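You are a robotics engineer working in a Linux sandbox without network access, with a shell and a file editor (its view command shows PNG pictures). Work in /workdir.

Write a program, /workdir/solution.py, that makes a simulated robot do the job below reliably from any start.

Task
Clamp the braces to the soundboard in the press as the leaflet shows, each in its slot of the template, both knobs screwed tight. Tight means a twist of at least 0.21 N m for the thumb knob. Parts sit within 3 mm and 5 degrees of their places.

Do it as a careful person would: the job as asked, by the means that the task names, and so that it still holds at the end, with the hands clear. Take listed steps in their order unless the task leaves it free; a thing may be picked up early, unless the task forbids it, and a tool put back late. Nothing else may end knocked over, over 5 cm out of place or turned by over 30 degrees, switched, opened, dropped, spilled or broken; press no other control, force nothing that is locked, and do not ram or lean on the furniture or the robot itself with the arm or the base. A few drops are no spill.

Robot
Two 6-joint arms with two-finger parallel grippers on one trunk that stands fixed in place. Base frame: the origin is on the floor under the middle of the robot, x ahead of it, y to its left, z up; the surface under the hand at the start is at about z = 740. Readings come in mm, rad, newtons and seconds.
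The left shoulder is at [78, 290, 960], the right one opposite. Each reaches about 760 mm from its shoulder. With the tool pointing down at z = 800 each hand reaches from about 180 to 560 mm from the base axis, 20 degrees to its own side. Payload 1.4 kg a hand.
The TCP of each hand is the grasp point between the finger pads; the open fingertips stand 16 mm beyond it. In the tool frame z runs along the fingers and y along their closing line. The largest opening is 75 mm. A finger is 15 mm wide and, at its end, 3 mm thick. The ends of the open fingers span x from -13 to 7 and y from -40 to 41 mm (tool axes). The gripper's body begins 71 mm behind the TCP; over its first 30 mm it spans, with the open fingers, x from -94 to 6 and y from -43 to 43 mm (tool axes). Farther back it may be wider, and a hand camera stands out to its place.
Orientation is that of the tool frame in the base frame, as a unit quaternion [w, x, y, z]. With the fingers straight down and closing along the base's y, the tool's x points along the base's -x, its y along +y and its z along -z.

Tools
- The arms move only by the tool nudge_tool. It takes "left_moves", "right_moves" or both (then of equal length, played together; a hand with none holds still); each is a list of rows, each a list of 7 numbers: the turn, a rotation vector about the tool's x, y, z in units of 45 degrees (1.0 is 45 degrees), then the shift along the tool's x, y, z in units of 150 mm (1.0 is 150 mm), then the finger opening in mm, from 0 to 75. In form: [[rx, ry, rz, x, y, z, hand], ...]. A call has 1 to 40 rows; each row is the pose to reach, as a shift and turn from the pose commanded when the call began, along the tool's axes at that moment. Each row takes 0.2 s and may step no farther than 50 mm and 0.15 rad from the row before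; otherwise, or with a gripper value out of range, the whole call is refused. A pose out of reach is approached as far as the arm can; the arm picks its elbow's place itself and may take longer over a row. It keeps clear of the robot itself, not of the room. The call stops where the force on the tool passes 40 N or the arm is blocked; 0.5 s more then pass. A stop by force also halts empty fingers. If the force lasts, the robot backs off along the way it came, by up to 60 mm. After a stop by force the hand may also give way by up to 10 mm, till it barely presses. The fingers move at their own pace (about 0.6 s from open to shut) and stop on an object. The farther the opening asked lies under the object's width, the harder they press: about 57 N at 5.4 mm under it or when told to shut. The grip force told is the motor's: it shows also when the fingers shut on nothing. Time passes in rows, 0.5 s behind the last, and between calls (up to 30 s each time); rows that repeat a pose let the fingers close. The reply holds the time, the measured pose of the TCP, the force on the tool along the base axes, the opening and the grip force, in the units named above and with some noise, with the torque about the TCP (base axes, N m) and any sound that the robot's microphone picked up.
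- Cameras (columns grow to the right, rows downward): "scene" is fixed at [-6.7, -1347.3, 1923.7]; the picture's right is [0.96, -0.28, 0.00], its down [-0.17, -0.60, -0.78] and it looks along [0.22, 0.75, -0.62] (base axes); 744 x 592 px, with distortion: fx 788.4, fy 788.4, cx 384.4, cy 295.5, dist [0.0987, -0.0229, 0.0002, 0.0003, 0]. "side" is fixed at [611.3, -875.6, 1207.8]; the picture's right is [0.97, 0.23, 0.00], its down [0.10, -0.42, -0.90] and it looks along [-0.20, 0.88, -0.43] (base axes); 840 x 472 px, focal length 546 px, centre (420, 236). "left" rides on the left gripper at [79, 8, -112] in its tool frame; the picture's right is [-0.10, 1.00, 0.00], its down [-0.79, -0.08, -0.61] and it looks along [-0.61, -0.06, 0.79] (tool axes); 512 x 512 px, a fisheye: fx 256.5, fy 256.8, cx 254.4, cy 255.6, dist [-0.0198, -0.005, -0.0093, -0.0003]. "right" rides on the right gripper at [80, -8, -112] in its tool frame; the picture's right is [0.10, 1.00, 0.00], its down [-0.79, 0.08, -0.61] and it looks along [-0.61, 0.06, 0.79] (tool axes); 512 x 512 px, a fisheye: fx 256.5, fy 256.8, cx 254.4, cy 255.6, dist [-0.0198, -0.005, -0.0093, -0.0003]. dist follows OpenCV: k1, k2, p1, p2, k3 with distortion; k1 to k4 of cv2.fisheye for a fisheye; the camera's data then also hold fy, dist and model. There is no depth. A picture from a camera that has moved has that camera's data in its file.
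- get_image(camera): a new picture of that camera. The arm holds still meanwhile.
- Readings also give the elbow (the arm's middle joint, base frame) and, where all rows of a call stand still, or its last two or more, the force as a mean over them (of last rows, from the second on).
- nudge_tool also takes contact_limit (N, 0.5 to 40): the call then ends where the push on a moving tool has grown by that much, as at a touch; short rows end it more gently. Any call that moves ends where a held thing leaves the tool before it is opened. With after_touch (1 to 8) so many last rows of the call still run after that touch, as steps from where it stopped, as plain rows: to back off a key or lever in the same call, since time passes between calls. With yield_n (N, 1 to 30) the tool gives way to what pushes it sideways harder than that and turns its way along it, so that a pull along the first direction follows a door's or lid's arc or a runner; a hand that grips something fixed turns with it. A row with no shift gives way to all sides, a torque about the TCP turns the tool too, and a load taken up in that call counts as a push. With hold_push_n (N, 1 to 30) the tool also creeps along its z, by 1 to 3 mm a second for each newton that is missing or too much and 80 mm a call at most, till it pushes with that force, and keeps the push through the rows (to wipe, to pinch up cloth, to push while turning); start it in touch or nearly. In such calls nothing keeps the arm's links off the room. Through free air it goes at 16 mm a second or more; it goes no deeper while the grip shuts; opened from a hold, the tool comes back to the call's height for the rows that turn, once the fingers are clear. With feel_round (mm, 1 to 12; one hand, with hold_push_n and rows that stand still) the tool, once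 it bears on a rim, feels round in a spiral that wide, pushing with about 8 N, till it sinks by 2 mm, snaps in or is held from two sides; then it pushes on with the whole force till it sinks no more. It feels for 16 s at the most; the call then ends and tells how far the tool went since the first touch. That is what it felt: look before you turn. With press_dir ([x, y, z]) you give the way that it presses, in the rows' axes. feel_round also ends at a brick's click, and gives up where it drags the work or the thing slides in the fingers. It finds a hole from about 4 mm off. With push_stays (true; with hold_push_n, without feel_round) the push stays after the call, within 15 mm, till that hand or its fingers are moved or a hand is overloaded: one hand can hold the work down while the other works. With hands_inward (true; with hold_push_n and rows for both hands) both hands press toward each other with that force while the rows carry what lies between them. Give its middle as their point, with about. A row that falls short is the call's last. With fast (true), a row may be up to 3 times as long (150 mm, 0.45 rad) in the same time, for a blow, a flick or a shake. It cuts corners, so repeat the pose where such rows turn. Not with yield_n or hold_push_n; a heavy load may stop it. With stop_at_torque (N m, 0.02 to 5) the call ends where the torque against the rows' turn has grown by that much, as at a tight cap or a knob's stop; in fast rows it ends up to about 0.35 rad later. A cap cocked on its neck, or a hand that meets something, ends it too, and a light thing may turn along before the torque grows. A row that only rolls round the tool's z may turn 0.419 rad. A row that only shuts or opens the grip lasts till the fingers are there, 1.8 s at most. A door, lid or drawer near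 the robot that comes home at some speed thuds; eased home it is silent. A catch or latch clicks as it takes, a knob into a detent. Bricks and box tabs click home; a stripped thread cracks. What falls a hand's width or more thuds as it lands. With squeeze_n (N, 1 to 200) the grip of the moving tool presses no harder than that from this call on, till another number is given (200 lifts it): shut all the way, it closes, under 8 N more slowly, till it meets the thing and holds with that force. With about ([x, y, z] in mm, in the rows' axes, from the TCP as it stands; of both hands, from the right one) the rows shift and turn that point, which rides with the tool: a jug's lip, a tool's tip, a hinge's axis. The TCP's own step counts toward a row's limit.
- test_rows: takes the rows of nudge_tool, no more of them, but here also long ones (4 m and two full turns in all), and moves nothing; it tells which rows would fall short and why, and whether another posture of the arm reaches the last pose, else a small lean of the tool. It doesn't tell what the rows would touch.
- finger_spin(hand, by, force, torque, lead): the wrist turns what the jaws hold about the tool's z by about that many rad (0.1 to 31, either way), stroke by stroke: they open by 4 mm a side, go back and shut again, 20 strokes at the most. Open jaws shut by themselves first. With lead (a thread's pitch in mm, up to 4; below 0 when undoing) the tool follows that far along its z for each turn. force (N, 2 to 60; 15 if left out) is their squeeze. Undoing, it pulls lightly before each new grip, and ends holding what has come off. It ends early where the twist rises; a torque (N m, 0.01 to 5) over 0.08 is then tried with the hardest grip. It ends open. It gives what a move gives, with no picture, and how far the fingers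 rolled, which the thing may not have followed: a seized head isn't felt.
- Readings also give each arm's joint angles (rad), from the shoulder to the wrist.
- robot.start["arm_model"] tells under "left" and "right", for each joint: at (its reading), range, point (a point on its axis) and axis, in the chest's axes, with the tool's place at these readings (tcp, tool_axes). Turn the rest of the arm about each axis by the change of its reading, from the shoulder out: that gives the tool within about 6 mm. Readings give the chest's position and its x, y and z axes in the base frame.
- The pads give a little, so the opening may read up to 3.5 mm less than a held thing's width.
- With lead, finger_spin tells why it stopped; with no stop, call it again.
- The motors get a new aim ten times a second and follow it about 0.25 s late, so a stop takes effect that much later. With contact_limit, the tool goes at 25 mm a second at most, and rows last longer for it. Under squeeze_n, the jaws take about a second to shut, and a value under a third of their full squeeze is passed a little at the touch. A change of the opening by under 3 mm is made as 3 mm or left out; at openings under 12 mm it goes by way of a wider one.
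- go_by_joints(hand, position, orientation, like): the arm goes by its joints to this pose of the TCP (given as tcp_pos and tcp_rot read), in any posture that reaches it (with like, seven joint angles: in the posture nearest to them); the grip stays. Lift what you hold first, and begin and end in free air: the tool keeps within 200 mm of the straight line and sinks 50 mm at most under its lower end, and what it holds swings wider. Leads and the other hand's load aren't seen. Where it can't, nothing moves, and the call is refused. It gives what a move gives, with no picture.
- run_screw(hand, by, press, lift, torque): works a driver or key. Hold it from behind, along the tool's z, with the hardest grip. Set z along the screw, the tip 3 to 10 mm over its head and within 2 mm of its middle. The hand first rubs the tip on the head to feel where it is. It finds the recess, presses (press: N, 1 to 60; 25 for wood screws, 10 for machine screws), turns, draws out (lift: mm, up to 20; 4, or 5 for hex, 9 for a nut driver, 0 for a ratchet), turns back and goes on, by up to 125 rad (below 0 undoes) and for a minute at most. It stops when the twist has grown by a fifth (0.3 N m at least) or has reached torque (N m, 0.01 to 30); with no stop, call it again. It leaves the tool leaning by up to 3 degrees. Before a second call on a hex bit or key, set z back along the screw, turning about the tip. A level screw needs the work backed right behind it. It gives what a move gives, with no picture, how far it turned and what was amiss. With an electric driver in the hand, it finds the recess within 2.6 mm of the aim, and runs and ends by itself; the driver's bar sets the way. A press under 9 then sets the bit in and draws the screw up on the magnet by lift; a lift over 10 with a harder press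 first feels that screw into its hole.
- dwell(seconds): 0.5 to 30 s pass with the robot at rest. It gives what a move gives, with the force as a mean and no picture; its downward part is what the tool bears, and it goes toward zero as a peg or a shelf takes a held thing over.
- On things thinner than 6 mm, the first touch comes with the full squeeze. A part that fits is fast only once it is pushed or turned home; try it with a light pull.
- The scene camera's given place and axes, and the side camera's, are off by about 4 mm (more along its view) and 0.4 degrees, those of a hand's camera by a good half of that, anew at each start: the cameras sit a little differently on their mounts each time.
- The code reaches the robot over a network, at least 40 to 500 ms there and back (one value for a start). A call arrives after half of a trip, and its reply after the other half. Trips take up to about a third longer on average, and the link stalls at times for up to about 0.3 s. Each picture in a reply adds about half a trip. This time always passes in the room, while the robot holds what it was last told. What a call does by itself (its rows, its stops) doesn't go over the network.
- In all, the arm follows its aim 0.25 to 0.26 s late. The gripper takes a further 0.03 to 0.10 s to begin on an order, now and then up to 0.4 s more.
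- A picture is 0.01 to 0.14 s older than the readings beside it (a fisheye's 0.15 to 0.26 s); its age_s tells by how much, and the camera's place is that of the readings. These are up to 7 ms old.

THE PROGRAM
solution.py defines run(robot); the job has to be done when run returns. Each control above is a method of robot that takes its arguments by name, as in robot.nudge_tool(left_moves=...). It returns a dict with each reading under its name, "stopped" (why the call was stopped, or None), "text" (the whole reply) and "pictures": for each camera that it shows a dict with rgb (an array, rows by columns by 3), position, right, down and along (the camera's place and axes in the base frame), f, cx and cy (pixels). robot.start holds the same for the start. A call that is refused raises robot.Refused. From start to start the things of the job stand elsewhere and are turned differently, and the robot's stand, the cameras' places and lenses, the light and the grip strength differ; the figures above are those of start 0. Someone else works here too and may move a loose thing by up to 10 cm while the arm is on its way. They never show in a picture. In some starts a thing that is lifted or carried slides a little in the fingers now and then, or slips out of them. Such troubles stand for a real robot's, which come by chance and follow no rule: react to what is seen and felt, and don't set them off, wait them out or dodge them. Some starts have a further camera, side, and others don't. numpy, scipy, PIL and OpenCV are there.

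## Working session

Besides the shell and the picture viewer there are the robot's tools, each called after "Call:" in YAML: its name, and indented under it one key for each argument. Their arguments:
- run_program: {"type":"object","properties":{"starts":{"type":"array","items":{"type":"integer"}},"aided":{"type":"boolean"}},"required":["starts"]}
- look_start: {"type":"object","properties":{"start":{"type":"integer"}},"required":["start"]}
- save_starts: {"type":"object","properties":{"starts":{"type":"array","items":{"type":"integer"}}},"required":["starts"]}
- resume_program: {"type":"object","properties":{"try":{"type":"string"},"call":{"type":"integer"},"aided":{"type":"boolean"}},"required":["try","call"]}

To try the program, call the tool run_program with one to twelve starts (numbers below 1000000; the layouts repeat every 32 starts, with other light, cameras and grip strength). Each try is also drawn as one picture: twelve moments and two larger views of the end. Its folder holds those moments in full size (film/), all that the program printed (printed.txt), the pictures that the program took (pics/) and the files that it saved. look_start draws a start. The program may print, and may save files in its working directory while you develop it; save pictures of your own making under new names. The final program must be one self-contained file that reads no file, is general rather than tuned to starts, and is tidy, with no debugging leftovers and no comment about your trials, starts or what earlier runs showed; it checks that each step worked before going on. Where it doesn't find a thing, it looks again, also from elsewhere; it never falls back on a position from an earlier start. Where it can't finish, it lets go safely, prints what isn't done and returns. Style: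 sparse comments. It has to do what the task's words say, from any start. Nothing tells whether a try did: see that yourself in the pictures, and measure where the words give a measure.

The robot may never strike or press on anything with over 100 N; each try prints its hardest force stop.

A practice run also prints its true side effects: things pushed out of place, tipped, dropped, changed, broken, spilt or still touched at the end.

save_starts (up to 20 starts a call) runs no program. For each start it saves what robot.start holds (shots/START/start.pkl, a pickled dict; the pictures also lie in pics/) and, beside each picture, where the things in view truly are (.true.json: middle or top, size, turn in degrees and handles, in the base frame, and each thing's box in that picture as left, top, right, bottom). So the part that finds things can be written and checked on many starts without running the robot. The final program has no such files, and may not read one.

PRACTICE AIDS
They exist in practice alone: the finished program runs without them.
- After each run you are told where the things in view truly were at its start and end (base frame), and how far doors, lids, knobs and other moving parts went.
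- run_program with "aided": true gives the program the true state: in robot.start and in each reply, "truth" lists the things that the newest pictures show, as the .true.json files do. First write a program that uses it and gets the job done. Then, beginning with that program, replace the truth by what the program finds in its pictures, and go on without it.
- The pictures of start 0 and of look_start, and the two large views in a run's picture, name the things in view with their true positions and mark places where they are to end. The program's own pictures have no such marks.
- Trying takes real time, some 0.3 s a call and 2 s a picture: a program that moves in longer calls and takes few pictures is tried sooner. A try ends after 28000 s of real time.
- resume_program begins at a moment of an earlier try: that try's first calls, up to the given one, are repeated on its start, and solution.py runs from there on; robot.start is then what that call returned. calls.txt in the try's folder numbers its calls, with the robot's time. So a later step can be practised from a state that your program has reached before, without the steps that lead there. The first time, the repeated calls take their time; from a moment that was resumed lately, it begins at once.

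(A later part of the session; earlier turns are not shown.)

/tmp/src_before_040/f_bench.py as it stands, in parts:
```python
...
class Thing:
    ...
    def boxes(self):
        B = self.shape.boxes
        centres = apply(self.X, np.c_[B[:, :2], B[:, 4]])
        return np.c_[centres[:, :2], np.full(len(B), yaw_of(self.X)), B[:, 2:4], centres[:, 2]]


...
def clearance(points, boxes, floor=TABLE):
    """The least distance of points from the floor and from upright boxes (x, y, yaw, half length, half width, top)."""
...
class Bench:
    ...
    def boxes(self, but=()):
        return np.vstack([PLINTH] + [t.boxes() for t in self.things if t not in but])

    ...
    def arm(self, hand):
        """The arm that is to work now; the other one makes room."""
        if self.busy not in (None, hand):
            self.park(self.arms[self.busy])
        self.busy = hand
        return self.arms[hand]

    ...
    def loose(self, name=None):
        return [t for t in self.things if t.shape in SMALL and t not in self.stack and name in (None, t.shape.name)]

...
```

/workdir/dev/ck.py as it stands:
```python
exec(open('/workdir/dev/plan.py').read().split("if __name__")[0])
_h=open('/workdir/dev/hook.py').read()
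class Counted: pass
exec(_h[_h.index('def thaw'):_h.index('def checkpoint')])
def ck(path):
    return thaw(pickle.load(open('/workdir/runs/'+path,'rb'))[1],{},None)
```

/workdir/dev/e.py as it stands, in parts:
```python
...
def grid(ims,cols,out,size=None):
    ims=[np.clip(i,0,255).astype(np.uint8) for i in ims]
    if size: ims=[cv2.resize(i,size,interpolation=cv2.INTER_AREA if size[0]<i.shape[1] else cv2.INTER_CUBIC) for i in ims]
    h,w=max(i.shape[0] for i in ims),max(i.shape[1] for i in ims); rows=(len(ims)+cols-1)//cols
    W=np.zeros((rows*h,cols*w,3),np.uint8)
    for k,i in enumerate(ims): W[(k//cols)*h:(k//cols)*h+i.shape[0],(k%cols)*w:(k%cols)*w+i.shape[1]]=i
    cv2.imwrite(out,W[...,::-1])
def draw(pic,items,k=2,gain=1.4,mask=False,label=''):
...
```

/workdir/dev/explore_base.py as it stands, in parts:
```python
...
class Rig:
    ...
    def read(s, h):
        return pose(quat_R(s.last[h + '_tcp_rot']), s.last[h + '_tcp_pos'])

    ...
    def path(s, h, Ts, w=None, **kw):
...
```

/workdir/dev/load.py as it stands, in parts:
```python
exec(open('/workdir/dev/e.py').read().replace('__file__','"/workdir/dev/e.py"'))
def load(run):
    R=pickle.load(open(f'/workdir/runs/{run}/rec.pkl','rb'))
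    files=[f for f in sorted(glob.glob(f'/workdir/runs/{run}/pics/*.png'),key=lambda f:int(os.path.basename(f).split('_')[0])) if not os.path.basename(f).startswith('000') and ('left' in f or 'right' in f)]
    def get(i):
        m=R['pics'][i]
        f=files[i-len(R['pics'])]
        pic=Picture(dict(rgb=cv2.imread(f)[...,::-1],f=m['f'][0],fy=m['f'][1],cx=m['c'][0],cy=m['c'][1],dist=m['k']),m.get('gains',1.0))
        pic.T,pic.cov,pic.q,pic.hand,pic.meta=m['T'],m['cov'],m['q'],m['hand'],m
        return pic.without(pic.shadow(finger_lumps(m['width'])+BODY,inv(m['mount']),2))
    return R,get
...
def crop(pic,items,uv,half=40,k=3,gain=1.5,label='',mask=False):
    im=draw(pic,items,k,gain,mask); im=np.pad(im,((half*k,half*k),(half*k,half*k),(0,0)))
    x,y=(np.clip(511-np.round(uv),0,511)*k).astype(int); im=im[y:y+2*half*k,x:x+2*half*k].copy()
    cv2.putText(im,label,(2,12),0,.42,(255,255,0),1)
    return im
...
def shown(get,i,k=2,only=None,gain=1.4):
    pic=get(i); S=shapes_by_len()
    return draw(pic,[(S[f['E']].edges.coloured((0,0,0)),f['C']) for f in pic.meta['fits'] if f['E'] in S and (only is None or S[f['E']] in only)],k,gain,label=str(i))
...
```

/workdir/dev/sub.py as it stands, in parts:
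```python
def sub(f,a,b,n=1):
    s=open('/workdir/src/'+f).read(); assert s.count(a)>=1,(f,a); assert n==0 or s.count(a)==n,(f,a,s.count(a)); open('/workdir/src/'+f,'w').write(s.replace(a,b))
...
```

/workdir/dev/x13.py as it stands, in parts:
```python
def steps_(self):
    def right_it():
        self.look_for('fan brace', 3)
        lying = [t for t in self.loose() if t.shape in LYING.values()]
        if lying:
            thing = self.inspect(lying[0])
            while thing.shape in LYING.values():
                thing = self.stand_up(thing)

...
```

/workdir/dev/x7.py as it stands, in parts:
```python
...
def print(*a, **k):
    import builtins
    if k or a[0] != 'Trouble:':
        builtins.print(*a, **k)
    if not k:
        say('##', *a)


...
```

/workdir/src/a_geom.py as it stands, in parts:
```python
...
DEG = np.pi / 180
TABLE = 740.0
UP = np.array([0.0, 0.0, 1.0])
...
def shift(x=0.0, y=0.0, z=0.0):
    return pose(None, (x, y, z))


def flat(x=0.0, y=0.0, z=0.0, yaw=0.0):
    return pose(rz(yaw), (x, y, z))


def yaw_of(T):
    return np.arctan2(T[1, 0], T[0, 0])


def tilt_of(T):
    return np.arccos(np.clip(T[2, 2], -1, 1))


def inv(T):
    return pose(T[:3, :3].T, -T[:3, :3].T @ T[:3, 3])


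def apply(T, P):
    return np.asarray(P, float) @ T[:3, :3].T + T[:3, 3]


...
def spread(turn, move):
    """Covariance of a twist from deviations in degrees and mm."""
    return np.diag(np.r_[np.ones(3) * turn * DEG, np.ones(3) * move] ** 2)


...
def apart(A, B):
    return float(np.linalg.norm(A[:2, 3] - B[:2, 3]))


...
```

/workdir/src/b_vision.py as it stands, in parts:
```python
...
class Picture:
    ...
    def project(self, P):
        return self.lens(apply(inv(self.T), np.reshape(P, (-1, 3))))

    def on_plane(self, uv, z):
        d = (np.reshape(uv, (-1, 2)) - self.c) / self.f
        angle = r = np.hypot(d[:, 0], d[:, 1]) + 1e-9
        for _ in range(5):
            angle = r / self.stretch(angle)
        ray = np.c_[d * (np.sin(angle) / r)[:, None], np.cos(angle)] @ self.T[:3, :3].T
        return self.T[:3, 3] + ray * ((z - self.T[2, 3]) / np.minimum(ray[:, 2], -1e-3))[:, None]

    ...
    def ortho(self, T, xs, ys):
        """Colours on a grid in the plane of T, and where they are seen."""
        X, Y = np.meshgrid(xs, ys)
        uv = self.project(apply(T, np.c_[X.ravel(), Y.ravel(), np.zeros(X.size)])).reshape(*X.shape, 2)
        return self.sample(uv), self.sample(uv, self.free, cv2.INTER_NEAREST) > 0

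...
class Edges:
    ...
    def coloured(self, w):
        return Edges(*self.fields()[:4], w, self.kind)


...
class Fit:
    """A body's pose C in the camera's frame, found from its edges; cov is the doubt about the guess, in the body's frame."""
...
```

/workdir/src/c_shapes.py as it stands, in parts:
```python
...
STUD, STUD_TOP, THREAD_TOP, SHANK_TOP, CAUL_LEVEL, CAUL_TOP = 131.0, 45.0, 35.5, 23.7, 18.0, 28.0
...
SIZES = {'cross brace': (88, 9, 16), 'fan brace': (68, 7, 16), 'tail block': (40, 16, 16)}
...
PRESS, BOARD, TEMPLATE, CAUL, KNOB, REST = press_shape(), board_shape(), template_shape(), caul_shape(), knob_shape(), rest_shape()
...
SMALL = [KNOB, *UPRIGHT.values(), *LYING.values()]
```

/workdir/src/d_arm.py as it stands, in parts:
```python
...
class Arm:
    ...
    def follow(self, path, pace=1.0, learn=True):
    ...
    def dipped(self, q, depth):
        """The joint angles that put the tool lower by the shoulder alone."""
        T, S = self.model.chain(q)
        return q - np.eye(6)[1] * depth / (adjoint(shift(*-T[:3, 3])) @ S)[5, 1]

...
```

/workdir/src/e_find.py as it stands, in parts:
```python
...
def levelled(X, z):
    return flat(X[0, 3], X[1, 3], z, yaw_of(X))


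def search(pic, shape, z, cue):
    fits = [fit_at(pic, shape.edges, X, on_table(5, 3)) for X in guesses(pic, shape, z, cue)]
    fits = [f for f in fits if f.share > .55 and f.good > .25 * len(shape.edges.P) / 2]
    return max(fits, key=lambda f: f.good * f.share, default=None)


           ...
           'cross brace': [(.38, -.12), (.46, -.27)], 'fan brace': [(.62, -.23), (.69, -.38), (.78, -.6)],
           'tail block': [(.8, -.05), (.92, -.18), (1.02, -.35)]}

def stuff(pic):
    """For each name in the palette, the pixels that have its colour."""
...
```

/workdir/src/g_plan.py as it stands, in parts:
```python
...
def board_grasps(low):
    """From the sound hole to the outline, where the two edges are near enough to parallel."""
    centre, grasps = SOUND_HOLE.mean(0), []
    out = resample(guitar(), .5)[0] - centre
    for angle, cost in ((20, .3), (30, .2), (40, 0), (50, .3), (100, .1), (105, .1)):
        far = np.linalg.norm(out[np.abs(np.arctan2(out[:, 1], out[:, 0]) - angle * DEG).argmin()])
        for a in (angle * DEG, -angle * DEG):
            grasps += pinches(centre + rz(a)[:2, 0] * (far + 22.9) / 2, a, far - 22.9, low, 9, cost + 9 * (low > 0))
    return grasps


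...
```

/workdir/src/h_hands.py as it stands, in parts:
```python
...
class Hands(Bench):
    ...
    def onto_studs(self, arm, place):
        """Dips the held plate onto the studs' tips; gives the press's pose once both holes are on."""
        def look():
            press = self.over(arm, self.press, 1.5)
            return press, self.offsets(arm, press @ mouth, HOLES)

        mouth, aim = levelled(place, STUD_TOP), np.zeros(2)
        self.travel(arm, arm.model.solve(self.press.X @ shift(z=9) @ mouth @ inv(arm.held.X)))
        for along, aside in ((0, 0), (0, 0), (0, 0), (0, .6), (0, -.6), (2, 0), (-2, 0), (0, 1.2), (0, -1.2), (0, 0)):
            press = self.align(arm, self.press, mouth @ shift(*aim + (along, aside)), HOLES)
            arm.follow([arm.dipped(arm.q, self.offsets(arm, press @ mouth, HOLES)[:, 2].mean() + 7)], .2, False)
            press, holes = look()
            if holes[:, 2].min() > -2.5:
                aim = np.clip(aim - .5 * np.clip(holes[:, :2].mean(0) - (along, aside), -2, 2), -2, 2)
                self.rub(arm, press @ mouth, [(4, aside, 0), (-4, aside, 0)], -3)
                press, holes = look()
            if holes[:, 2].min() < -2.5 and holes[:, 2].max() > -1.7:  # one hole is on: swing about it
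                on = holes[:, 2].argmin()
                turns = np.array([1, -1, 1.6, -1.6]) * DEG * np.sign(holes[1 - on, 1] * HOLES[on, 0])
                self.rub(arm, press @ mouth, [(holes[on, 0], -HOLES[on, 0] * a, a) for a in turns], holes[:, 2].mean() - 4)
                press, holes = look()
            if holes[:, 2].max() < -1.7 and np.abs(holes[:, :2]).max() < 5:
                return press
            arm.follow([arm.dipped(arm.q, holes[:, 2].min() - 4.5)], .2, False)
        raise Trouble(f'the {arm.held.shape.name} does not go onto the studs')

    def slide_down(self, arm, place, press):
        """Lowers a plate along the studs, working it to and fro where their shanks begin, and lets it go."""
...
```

```bash
cd /workdir && cat > /tmp/t.py <<'EOF'
exec(open('/workdir/dev/load.py').read())
import re
rows=[]
for d in sorted(glob.glob('runs/04[0-3]_*')+glob.glob('runs/03[79]_*')):
    if not os.path.exists(d+'/rec.pkl'): continue
    R=pickle.load(open(d+'/rec.pkl','rb')); L=open(d+'/log.txt').read().split('\n')
    cur=None; segs=[]
    for l in L:
        m=re.search(r'p(\d+)\] took .* (soundboard|template|caul) (\w+) tilt (-?\d+) (\[.*\]) span',l)
        if m: cur=dict(name=m[2],hand=m[3],tilt=int(m[4]),at=m[5],p0=int(m[1]),keys=[],rubs=0); continue
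        if cur is None: continue
        m=re.search(r'p(\d+)\]    keys \[(.*?)\]',l)
        if m: cur['keys'].append((int(m[1]),np.array(m[2].split(),float).reshape(2,3)))
        if ' rub ' in l: cur['rubs']+=1
        if ' proud ' in l or '##' in l or ' put ' in l or ' took ' in l:
            if cur['keys']: segs.append(cur)
            cur=None
    for s in segs:
        key={'soundboard':'spruce','template':'orange','caul':'clear'}[s['name']]; e=[]
        for p,K in s['keys']:
            T=R['pics'][p]['truth'] or []
            a=[t for t in T if t['name'].startswith(key)]; b=[t for t in T if t['name']=='press base']
            if a and b and a[0]['centre'][2]>803 and abs(b[0]['yaw']+90)<1:
                off=np.array(a[0]['centre'][:2])-b[0]['centre'][:2]; k=K[:,:2].mean(0)
                e.append((off[1]-k[0],-off[0]-k[1]))
        if e: rows.append((s['name'],s['tilt'],d[5:],s['hand'][0],s['rubs'],len(e),np.mean(e,0)))
for name in ('soundboard','template','caul'):
    print(name)
    for t in sorted({r[1] for r in rows if r[0]==name}):
        rr=[r for r in rows if r[:2]==(name,t)]
        print(' ',t,'n',len(rr),'bias',np.mean([r[6] for r in rr],0),'sd',np.std([r[6] for r in rr],0),'rubs',[r[4] for r in rr], 'y',np.round([r[6][1] for r in rr],1) if t>=35 else '')
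EOF
python3 /tmp/t.py
```

```text
soundboard
  5 n 7 bias [-0.06 -0.34] sd [0.46 0.18] rubs [0, 0, 0, 1, 0, 0, 0] y 
  10 n 3 bias [0.3  0.18] sd [0.35 0.15] rubs [0, 1, 0] y 
  15 n 6 bias [-0.34  0.03] sd [0.22 0.21] rubs [0, 0, 0, 0, 0, 1] y 
  20 n 2 bias [-0.84  0.02] sd [0.11 0.22] rubs [0, 0] y 
  25 n 2 bias [ 0.15 -0.29] sd [0.03 0.15] rubs [0, 1] y 
  30 n 6 bias [ 0.08 -0.46] sd [0.17 0.14] rubs [0, 1, 0, 0, 0, 0] y 
  35 n 7 bias [-0.26 -0.58] sd [0.36 0.29] rubs [1, 0, 0, 1, 2, 0, 0] y [-0.6 -0.9 -0.6  0.  -0.6 -0.9 -0.4]
  40 n 5 bias [ 0.03 -1.19] sd [0.19 0.14] rubs [2, 2, 0, 3, 3] y [-1.4 -1.2 -1.  -1.3 -1.1]
  45 n 2 bias [ 0.05 -0.95] sd [0.04 0.01] rubs [2, 1] y [-0.9 -1. ]
template
  10 n 3 bias [-0.19 -0.31] sd [0.3 0.1] rubs [0, 0, 0] y 
  15 n 3 bias [-0.33 -0.8 ] sd [0.06 0.61] rubs [0, 0, 0] y 
  20 n 3 bias [-0.1  -0.36] sd [0.49 0.21] rubs [0, 0, 1] y 
  25 n 5 bias [ 0.07 -0.46] sd [0.53 0.29] rubs [0, 0, 0, 0, 0] y 
  30 n 4 bias [-0.3  -0.34] sd [0.36 0.43] rubs [0, 0, 0, 0] y 
  35 n 7 bias [-0.2  -0.55] sd [0.5  0.14] rubs [0, 1, 0, 0, 0, 1, 0] y [-0.8 -0.6 -0.6 -0.5 -0.6 -0.3 -0.4]
  40 n 2 bias [ 0.65 -0.47] sd [0.06 0.02] rubs [1, 1] y [-0.5 -0.5]
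  45 n 2 bias [-0.05 -0.34] sd [0.58 0.16] rubs [0, 0] y [-0.2 -0.5]
  50 n 10 bias [-0.4  -0.48] sd [0.57 0.38] rubs [0, 0, 0, 0, 0, 0, 1, 0, 0, 1] y [-0.8 -0.7  0.2 -0.5 -0.1 -0.6 -0.3 -1.1 -0.7 -0.1]
caul
  -10 n 2 bias [ 0.78 -0.21] sd [0.15 0.07] rubs [1, 0] y 
  15 n 2 bias [ 0.27 -0.09] sd [0.09 0.13] rubs [0, 0] y 
  20 n 5 bias [0.23 0.08] sd [0.47 0.72] rubs [0, 0, 0, 0, 0] y 
  30 n 1 bias [-1.09  0.29] sd [0. 0.] rubs [0] y 
  35 n 6 bias [0.28 0.29] sd [0.3  0.11] rubs [0, 0, 0, 0, 0, 0] y [0.4 0.2 0.5 0.2 0.1 0.4]
  40 n 3 bias [-0.93  0.18] sd [0.42 0.36] rubs [0, 0, 0] y [-0.2  0.1  0.7]
  45 n 1 bias [0.09 0.05] sd [0. 0.] rubs [0] y [0.]
  50 n 1 bias [1.01 0.71] sd [0. 0.] rubs [0] y [0.7]
```

```bash
cd /workdir && python3 - <<'EOF'
exec(open('dev/sub.py').read())
sub('h_hands.py','''        mouth, aim = levelled(place, STUD_TOP), np.zeros(2)
''','''        mouth, aim, width = levelled(place, STUD_TOP), np.zeros(2), arm.width
        nearer = {BOARD: min(1.1, (arm.held.grasp.tilt / 40) ** 2), TEMPLATE: .4, CAUL: 0}[arm.held.shape]  # a bright plate seems so much nearer
''')
sub('h_hands.py','''        for along, aside in ((0, 0), (0, 0), (0, 0), (0, .6), (0, -.6), (2, 0), (-2, 0), (0, 1.2), (0, -1.2), (0, 0)):
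''','''        for along, aside in np.add([(0, 0), (0, 0), (0, .8), (0, -.8), (0, 0), (2, 0), (-2, 0), (0, 1.5), (0, -1.5), (0, 0)], (0, nearer)):
''')
sub('h_hands.py','''            arm.follow([arm.dipped(arm.q, holes[:, 2].min() - 4.5)], .2, False)
''','''            arm.follow([arm.dipped(arm.q, holes[:, 2].min() - 4.5)], .2, False)
            if arm.width < width - 1:
                break
''')
sub('g_plan.py','cost + 9 * (low > 0))','cost + 9 * (low > 0), range(-20, 51 - 15 * (low > 0), 5))')
EOF
for s in 6 24; do grep -v "keys\|mend\|rub\|sound \|press \[" runs/043_start$s/log.txt | awk '/done the template/{f=1} f' | head -22 | cut -c1-190; echo; done
```

```text
[216s c117 p36] done the template real 176
[220s c119 p37] scan [ 330 -250] ['cros16@493,-447 0.83', 'fan 16@409,-444 0.83', 'fan 16@320,-271 0.75', 'fan 16@654,-186 0.64']
[222s c121 p38] scan [ 500 -250] ['cros16@493,-447 0.84', 'fan 16@653,-186 0.79', 'tail16@658,-368 0.64']
[225s c123 p39] scan [ 670 -250] ['fan 16@653,-186 0.84', 'tail16@659,-368 0.72']
[228s c125 p40] scan [ 670 -500] ['tail16@659,-367 0.72']
[230s c127 p41] scan [ 500 -500] ['cros16@493,-446 0.88', 'fan 16@409,-444 0.88']
[233s c129 p42] scan [ 330 -500] []
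[238s c131 p43] scan [330 -50] []
[240s c133 p44] scan [500 -50] ['knob17@375,257 0.50']
[243s c135 p45] scan [670 -50] ['fan 16@653,-184 0.86']
[251s c138 p46] scan [330 250] ['knob17@376,253 0.78', 'knob17@575,408 0.60']
[254s c140 p47] scan [500 250] ['knob17@377,253 0.84', 'knob17@576,408 0.63']
[256s c142 p48] scan [670 250] ['knob17@576,409 0.71']
[259s c144 p49] scan [670 500] ['knob17@575,407 0.78']
[262s c146 p50] scan [500 500] []
[264s c148 p51] scan [330 500] []
[270s c151 p52] scan [ 493. -446.] ['cros16@492,-449 0.92']
[278s c153 p53] ## Trouble: the cross brace is not where it was
[294s c160 p55] scan [ 492. -449.] ['cros16@441,-512 0.87']
[294s c160 p55] again cross brace [  -0.01    0.      0.99  491.62 -449.48  741.89] [([273, -393, 748], -93, 0), ([442, -512, 748], -123, 0)]
[297s c162 p56] scan [ 441. -512.] ['fan 16@409,-444 0.92', 'cros16@441,-512 0.91']
[317s c170 p58] took @441,-515 lean 0 cross brace right tilt 0 [ 0.   0.  10.5] span 9.0 width 8.1 calls 8

[312s c159 p48] done the template real 247
[314s c161 p49] scan [ 330 -250] ['fan 16@527,-257 0.78', 'fan 16@418,-508 0.72', 'cros16@385,-583 0.68', 'tail16@521,-571 0.43']
[317s c163 p50] scan [ 500 -250] ['fan 16@528,-257 0.85', 'fan 7@597,-521 0.77', 'tail16@522,-573 0.55']
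[320s c165 p51] scan [ 670 -250] ['fan 16@528,-258 0.91']
[323s c167 p52] scan [ 670 -500] ['fan 7@597,-521 0.88', 'tail16@522,-572 0.76']
[325s c169 p53] scan [ 500 -500] ['cros16@385,-584 0.88', 'fan 16@419,-510 0.85']
[327s c171 p54] scan [ 330 -500] ['fan 16@419,-510 0.87', 'cros16@316,-571 0.79']
[330s c173 p55] scan [ 316. -571.] ['cros16@315,-569 0.83', 'cros16@362,-640 0.73']
[343s c181 p57] took @310,-549 lean 0 cross brace right tilt 30 [15.    0.   12.73] span 9.0 width 7.8 calls 8
[348s c183 p57] ## Trouble: the right arm was stopped: test drop of the cross brace at 0.23, [ 315. -569.  798.]
[360s c190 p59] scan [ 492. -447.] ['cros16@362,-641 0.77', 'cros9@447,-524 0.79']
[360s c190 p59] again cross brace [  -0.04   -0.02    2.23  492.39 -447.33  841.87] [([369, -634, 748], -98, 0), ([451, -518, 751], -107, 88)]
[363s c192 p60] scan [ 385. -584.] ['cros16@362,-642 0.79']
[380s c202 p62] took @365,-620 lean 0 cross brace right tilt 30 [15.    0.   12.73] span 9.0 width 7.8 calls 10
[464s c244 p71] proud cross brace 0.2 [0.9, 0.97] [([536, 29, 774], 0, 0)]
[464s c244 p71] done cross brace 1 real 369
[469s c246 p72] scan [ 447. -524.] ['tail16@522,-572 0.81', 'cros9@449,-520 0.58']
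[472s c248 p73] ## Trouble: the cross brace is not where it was
[484s c255 p75] scan [ 449. -520.] ['cros9@448,-521 0.72']
[484s c255 p75] again cross brace [  -0.     -0.      1.24  448.94 -519.59  740.15] [([536, 29, 774], 0, 0), ([451, -518, 751], -107, 88)]
[487s c257 p76] scan [ 448. -521.] ['tail16@522,-573 0.81', 'cros9@448,-520 0.65']
[490s c259 p77] ## Trouble: the cross brace is not where it was
```

```bash
cd /workdir && cat > /tmp/t.py <<'EOF'
exec(open('/workdir/dev/load.py').read())
R,get=load('043_start6')
ims=[]
for i in (37,42):
    pic=get(i); m=stuff(pic); print(pic.project(np.array([273,-393,748.])))
    ims.append(draw(pic,[],1,1.4,True,str(i)))
R,get=load('043_start24')
ims.append(shown(get,77,1))
grid(ims,3,'/tmp/v.png')
EOF
python3 /tmp/t.py
```

```text
[[139.27  62.54]]
[[311.57  44.48]]
```

View /tmp/v.png

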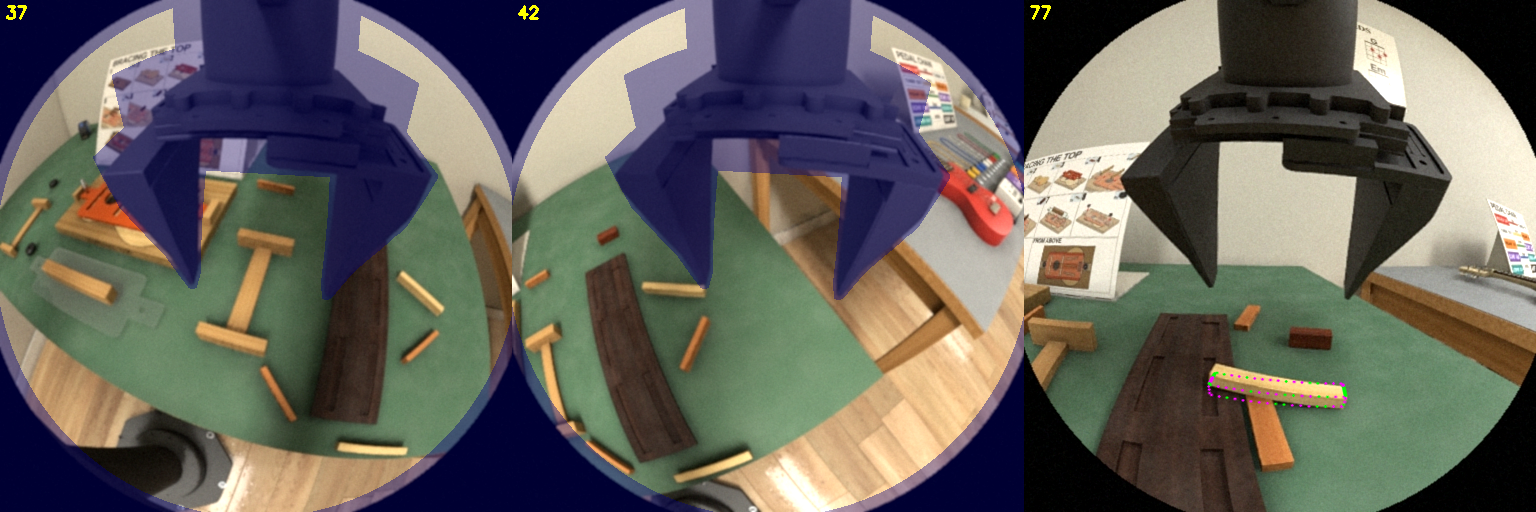

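```bash
cd /workdir && cat > dev/strays.py <<'EOF'
exec(open('/workdir/dev/ck.py').read())
_l=open('/workdir/dev/load.py').read(); exec(_l[_l.index('def load'):])
CASES=[('043_start0',104,'fan brace',(435,-63,767)),('043_start1',67,'cross brace',(596,-237,760)),('043_start2',97,'fan brace',(435,-91,773)),('043_start24',92,'fan brace',(548,-174,781)),('043_start6',108,'fan brace',(623,-116,772)),
('043_start7',114,'fan brace',(434,-327,751)),('043_start7',372,'tail block',(535,-210,772)),('043_start9',48,'cross brace',(487,-248,759)),('043_start9',249,'fan brace',(594,-107,767)),('043_start24',57,'cross brace',(451,-518,751)),
('043_start6',58,'cross brace',(410,-262,757)),('043_start7',86,'cross brace',(479,-514,749))]
def views(run,p,P,n=2,span=60):
    R,get=load(run); out=[]
    for i in range(p+1,min(p+span,len(R['pics']))):
        m=R['pics'][i]; d=np.linalg.norm(m['T'][:3,3]-P)
        if d>370 or m['width']<70: continue
        if m['truth'] and not any(np.abs(np.array(t['centre'])-P).max()<3 for t in m['truth']): continue
        pic=get(i); uv=pic.project(np.array(P,float))[0]
        if 60<uv[0]<450 and 60<uv[1]<450 and pic.free[int(uv[1])-22:int(uv[1])+22,int(uv[0])-22:int(uv[0])+22].mean()>.95: out.append((d,i,pic,uv))
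    keep=[]
    for o in sorted(out,key=lambda o:o[0]):
        if all(np.linalg.norm(o[2].T[:3,3]-k[2].T[:3,3])>50 for k in keep): keep.append(o)
    return keep[:n]
EOF
cat > /tmp/t.py <<'EOF'
exec(open('/workdir/dev/strays.py').read())
COL={'mat':(0,90,0),'knob':(0,0,255),'holder':(70,40,40),'template':(255,90,0),'cross brace':(255,255,120),'fan brace':(255,130,200),'tail block':(160,0,0)}
ims=[]
for run,p,name,P in CASES:
    V=views(run,p,P,3); print(run,[(i,round(d)) for d,i,_,_ in V])
    if not V: continue
    d,i,pic,uv=V[0]
    ims.append(crop(pic,[],uv,50,2,1.5,f'{run[4:]} p{i} d{d:.0f}'))
    m=stuff(pic); pic.img=sum(m[k][...,None]*np.array(c,np.float32) for k,c in COL.items())
    ims.append(crop(pic,[],uv,50,2,1))
grid(ims,6,'/tmp/v.png')
EOF
python3 /tmp/t.py
```

```text
043_start0 [(108, 301), (107, 309)]
043_start1 [(91, 167), (86, 182), (99, 269)]
043_start2 [(146, 365)]
043_start24 [(95, 243), (97, 244), (99, 280)]
043_start6 [(132, 163), (143, 255), (161, 261)]
043_start7 [(147, 213), (172, 291), (156, 314)]
043_start7 [(395, 207), (409, 274), (375, 276)]
043_start9 []
043_start9 [(302, 219), (278, 232), (296, 297)]
043_start24 [(73, 177), (84, 186), (108, 187)]
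043_start6 [(62, 170), (87, 187), (89, 224)]
043_start7 [(98, 170), (93, 192), (96, 284)]
```

View /tmp/v.png

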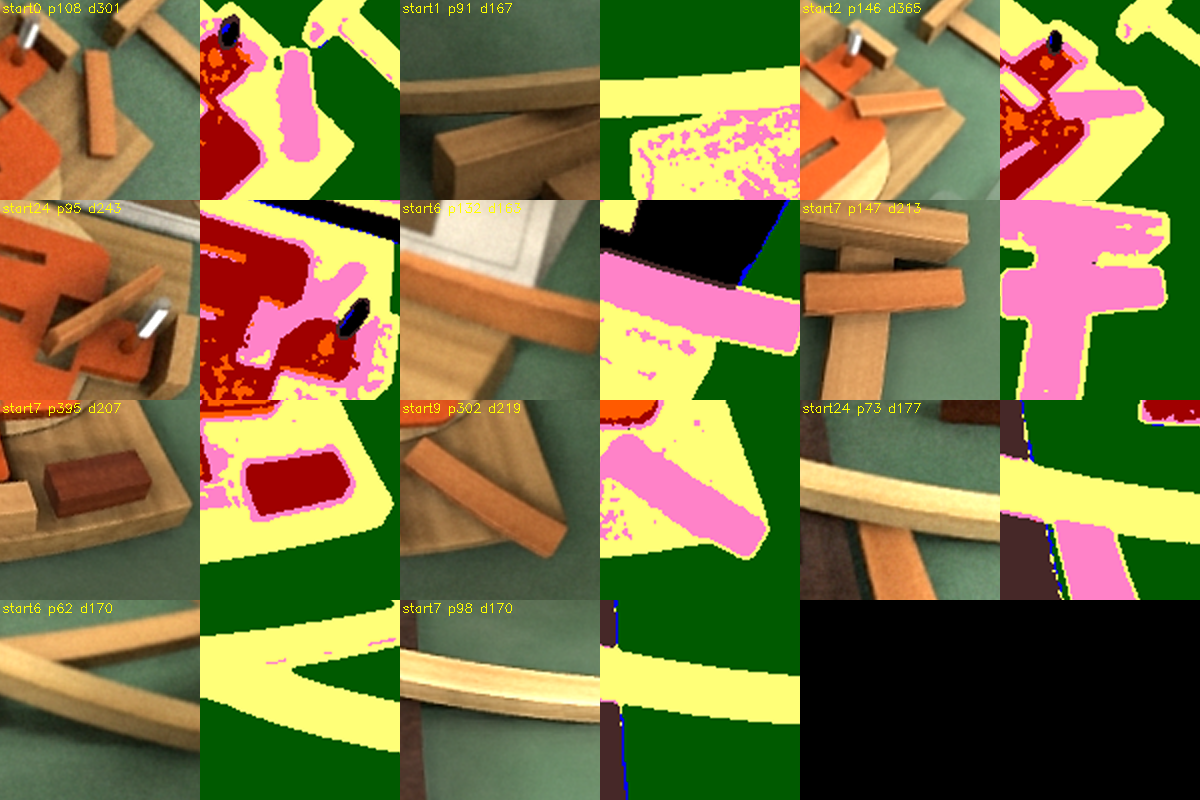

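```bash
cd /workdir && cat > dev/stray2.py <<'EOF'
def bars(pic, point, length, count=14):
    """Level poses of the clearest bars of this length around a point."""
    grid, found = np.arange(-190, 191.), []
    for yaw in np.arange(0, 180, 5) * DEG:
        img, seen = pic.ortho(flat(*point, yaw), grid, grid)
        img, seen = np.log(cv2.GaussianBlur(img, (0, 0), 1) + 10), cv2.erode(seen.astype(np.uint8), np.ones((5, 5)))
        across, along = (np.linalg.norm(cv2.Sobel(img, -1, *d), axis=2) * seen for d in ((0, 1), (1, 0)))
        sides = cv2.blur(np.clip(across - along, 0, .4), (int(.8 * length), 1))
        ends = cv2.dilate(cv2.blur(np.clip(along - .5 * across, 0, .4), (1, 7)), np.ones((1, 11)))
        score = np.max([np.roll(sides, w, 0) * np.roll(sides, -w, 0) for w in range(4, 11)], 0) * np.roll(ends, length // 2, 1) * np.roll(ends, -length // 2, 1)
        for i, j in np.argwhere((score == cv2.dilate(score, np.ones((11, 21)))) & (score > .15 ** 4)):
            found.append((score[i, j], flat(*point, yaw) @ shift(grid[j], grid[i])))
    best = []
    for _, X in sorted(found, key=lambda f: -f[0]):
        if len(best) < count and all(apart(X, B) > 12 or abs(X[:3, 0] @ B[:3, 1]) > .3 for B in best):
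            best.append(X)
    return best


def stray2(pics, point, name, boxes, log=None):
    """A brace that lies anyhow near a point, as several pictures agree on it."""
    best, merit = None, 0
    for k, pic in enumerate(pics[:2]):
        for bar, shape, z in itertools.product(bars(pic, point, SIZES[name][0]), [s for s in SMALL if s.name == name], TABLE + np.array([12, 24, 38])):
            edges, doubt = shape.edges.coloured((0, 0, 0)), spread(np.array([12, 8, 2]), np.array([3, 2, 6]))
            X = flat(*pic.on_plane(pic.project(bar[:3, 3]), z)[0, :2], z - shape.top / 2, yaw_of(bar))
            shares = []
            for view in (pics[k:] + pics[:k]) * 2:
                fit = Fit(view, edges, inv(view.T) @ X, doubt)
                X, doubt = view.T @ fit.C, fit.cov + spread(1, 1)
                shares.append(fit.share * (fit.good > 30))
                if shares[-1] < .4:
                    break
            else:
                spine = apply(X, np.outer([-.8, 0, .8], shape.ends[0]) + UP * shape.top / 2)
                if log is not None: log.append((np.mean(shares[len(pics):]), clearance(spine, boxes), shape.top, apply(X, UP * shape.top / 2), tilt_of(X) / DEG, shares))
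                if np.mean(shares[len(pics):]) > merit and clearance(spine, boxes) > 1:
                    best, merit = Thing(shape, X), np.mean(shares[len(pics):])
    return best, merit
EOF
cat > /tmp/t.py <<'EOF'
exec(open('/workdir/dev/strays.py').read()); exec(open('/workdir/dev/stray2.py').read())
ims=[]
for run,p,name,P in CASES:
    V=views(run,p,P,3,200 if run[-1] in '029' else 60)
    if len(V)<2: print(run,'few'); continue
    b=ck(run+'/ck_4.pkl'); boxes=b.boxes(b.loose()); pics=[v[2] for v in V]; log=[]; t0=time.time()
    point=np.array([P[0]+40,P[1]-50,765.])
    th,m=stray2(pics,point,name,boxes,log)
    bb=[[k for k,X in enumerate(bars(q,point,SIZES[name][0],40)) if np.linalg.norm(q.project(X[:3,3])-q.project(np.array(P,float)))<10][:1] for q in pics]
    print(run,name,P,f'{time.time()-t0:.1f}s',bb,round(m,2),th and (th.shape.top,apply(th.X,UP*th.shape.top/2).round(),round(tilt_of(th.X)/DEG)))
    print('    others',[(round(l[0],2),round(l[1]),l[3].round().astype(int).tolist()) for l in sorted(log,key=lambda l:-l[0]) if np.linalg.norm(l[3]-P)>20][:3])
    for d,i,pic,uv in V[:2]: ims.append(crop(pic,[(th.shape.edges.coloured((0,0,0)),inv(pic.T)@th.X)] if th else [],uv,66,2,1.5,f'{run[4:]} p{i} d{d:.0f}'))
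grid(ims,6,'/tmp/v.png')
EOF
python3 /tmp/t.py
```

```text
043_start0 fan brace (435, -63, 767) 4.9s [[4], [5]] 0.9 (7, array([435., -58., 769.]), 0)
    others [(np.float64(0.78), -2, [520, 49, 772]), (np.float64(0.76), -15, [528, 43, 761]), (np.float64(0.75), -15, [529, 43, 759])]
043_start1 cross brace (596, -237, 760) 5.2s [[0], [1], []] 0.69 (9, array([778., -96., 751.]), 17)
    others [(np.float64(0.69), 9, [778, -96, 751]), (np.float64(0.51), -1, [605, -160, 781])]
043_start2 few
043_start24 fan brace (548, -174, 781) 5.2s [[], [6], [9]] 0.74 (7, array([ 682., -228.,  774.]), 2)
    others [(np.float64(0.74), 33, [682, -228, 774]), (np.float64(0.71), 29, [693, -229, 769]), (np.float64(0.71), 8, [691, -288, 749])]
043_start6 fan brace (623, -116, 772) 5.0s [[0], [0], [0]] 0.93 (16, array([ 622., -115.,  771.]), 1)
    others [(np.float64(0.65), 8, [698, -52, 749]), (np.float64(0.63), 9, [706, -44, 749]), (np.float64(0.62), 13, [698, -48, 754])]
043_start7 fan brace (434, -327, 751) 5.1s [[2], [3], [2]] 0.63 (7, array([ 558., -185.,  772.]), 14)
    others [(np.float64(0.7), -6, [571, -182, 758]), (np.float64(0.63), 6, [558, -185, 772]), (np.float64(0.63), -3, [467, -318, 756])]
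043_start7 tail block (535, -210, 772) 4.3s [[0], [1], [1]] 0.92 (16, array([ 537., -202.,  773.]), 1)
    others [(np.float64(0.71), -4, [487, -210, 773]), (np.float64(0.68), -7, [487, -206, 774]), (np.float64(0.68), -2, [486, -211, 774])]
043_start9 few
043_start9 fan brace (594, -107, 767) 4.5s [[0], [1], [0]] 0.86 (7, array([ 587., -107.,  767.]), 1)
    others [(np.float64(0.74), 36, [727, -145, 776]), (np.float64(0.73), 37, [728, -145, 777]), (np.float64(0.69), 39, [707, -147, 783])]
043_start24 cross brace (451, -518, 751) 5.5s [[11], [], [0]] 0.98 (9, array([ 445., -521.,  754.]), 7)
    others [(np.float64(0.51), 17, [523, -548, 760])]
043_start6 cross brace (410, -262, 757) 5.1s [[0], [0], [1]] 0.5 (16, array([ 455., -214.,  756.]), 14)
    others [(np.float64(0.56), -8, [367, -198, 742]), (np.float64(0.5), 5, [455, -214, 756]), (np.float64(0.5), -4, [366, -207, 768])]
043_start7 cross brace (479, -514, 749) 5.2s [[3], [0], [0]] 0.81 (9, array([ 485., -506.,  752.]), 15)
    others [(np.float64(0.55), 3, [520, -469, 754]), (np.float64(0.55), 6, [517, -470, 758])]
```

```bash
cd /workdir && ls && wc -l src/*.py && cat mk.sh && ls dev
```

```text
__pycache__
dev
mk.sh
old
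pics
runs
shots
solution.py
src
start0
t1.py
t2.py
v1.png
  194 src/a_geom.py
  200 src/b_vision.py
  162 src/c_shapes.py
  255 src/d_arm.py
  179 src/e_find.py
  182 src/f_bench.py
  153 src/g_plan.py
  317 src/h_hands.py
  331 src/i_job.py
 1973 total
#!/bin/bash
# mk.sh [x7[,more]] [checkpoint]
cd /workdir; cat src/*.py > solution.py
if [ -n "$1" ]; then cat dev/hook.py >> solution.py; for f in ${1//,/ }; do cat dev/$f.py >> solution.py; done; fi
if [ -n "$2" ]; then python3 - "$2" <<'PY'
import sys,zlib,base64,pickle
d=open('runs/'+sys.argv[1],'rb').read(); print('resume at call',pickle.loads(d)[0])
open('solution.py','a').write('\nSTATE = %r\n'%base64.b64encode(zlib.compress(d)))
PY
fi
python3 -m py_compile solution.py && wc -l solution.py
python3 -m pyflakes solution.py 2>/dev/null | head
armdata.pkl
caulset.py
checkset.py
ck.py
d.py
det.py
dett.py
drops.py
e.py
ex1.py
ex2.py
ex3.py
ex4.py
explore_base.py
gt.py
heldset.py
hook.py
ins.py
kin.py
lay.py
load.py
masks75.pkl
mount.pkl
parts_ba.pkl
pfit.py
plan.py
plot.py
press_ba.pkl
src_before_knobs
stray2.py
strays.py
sub.py
tr.sh
vis.py
x1.py
x10.py
x11.py
x13.py
x14.py
x2.py
x3.py
x4.py
x5.py
x6.py
x7.py
x8.py
x9.py
```

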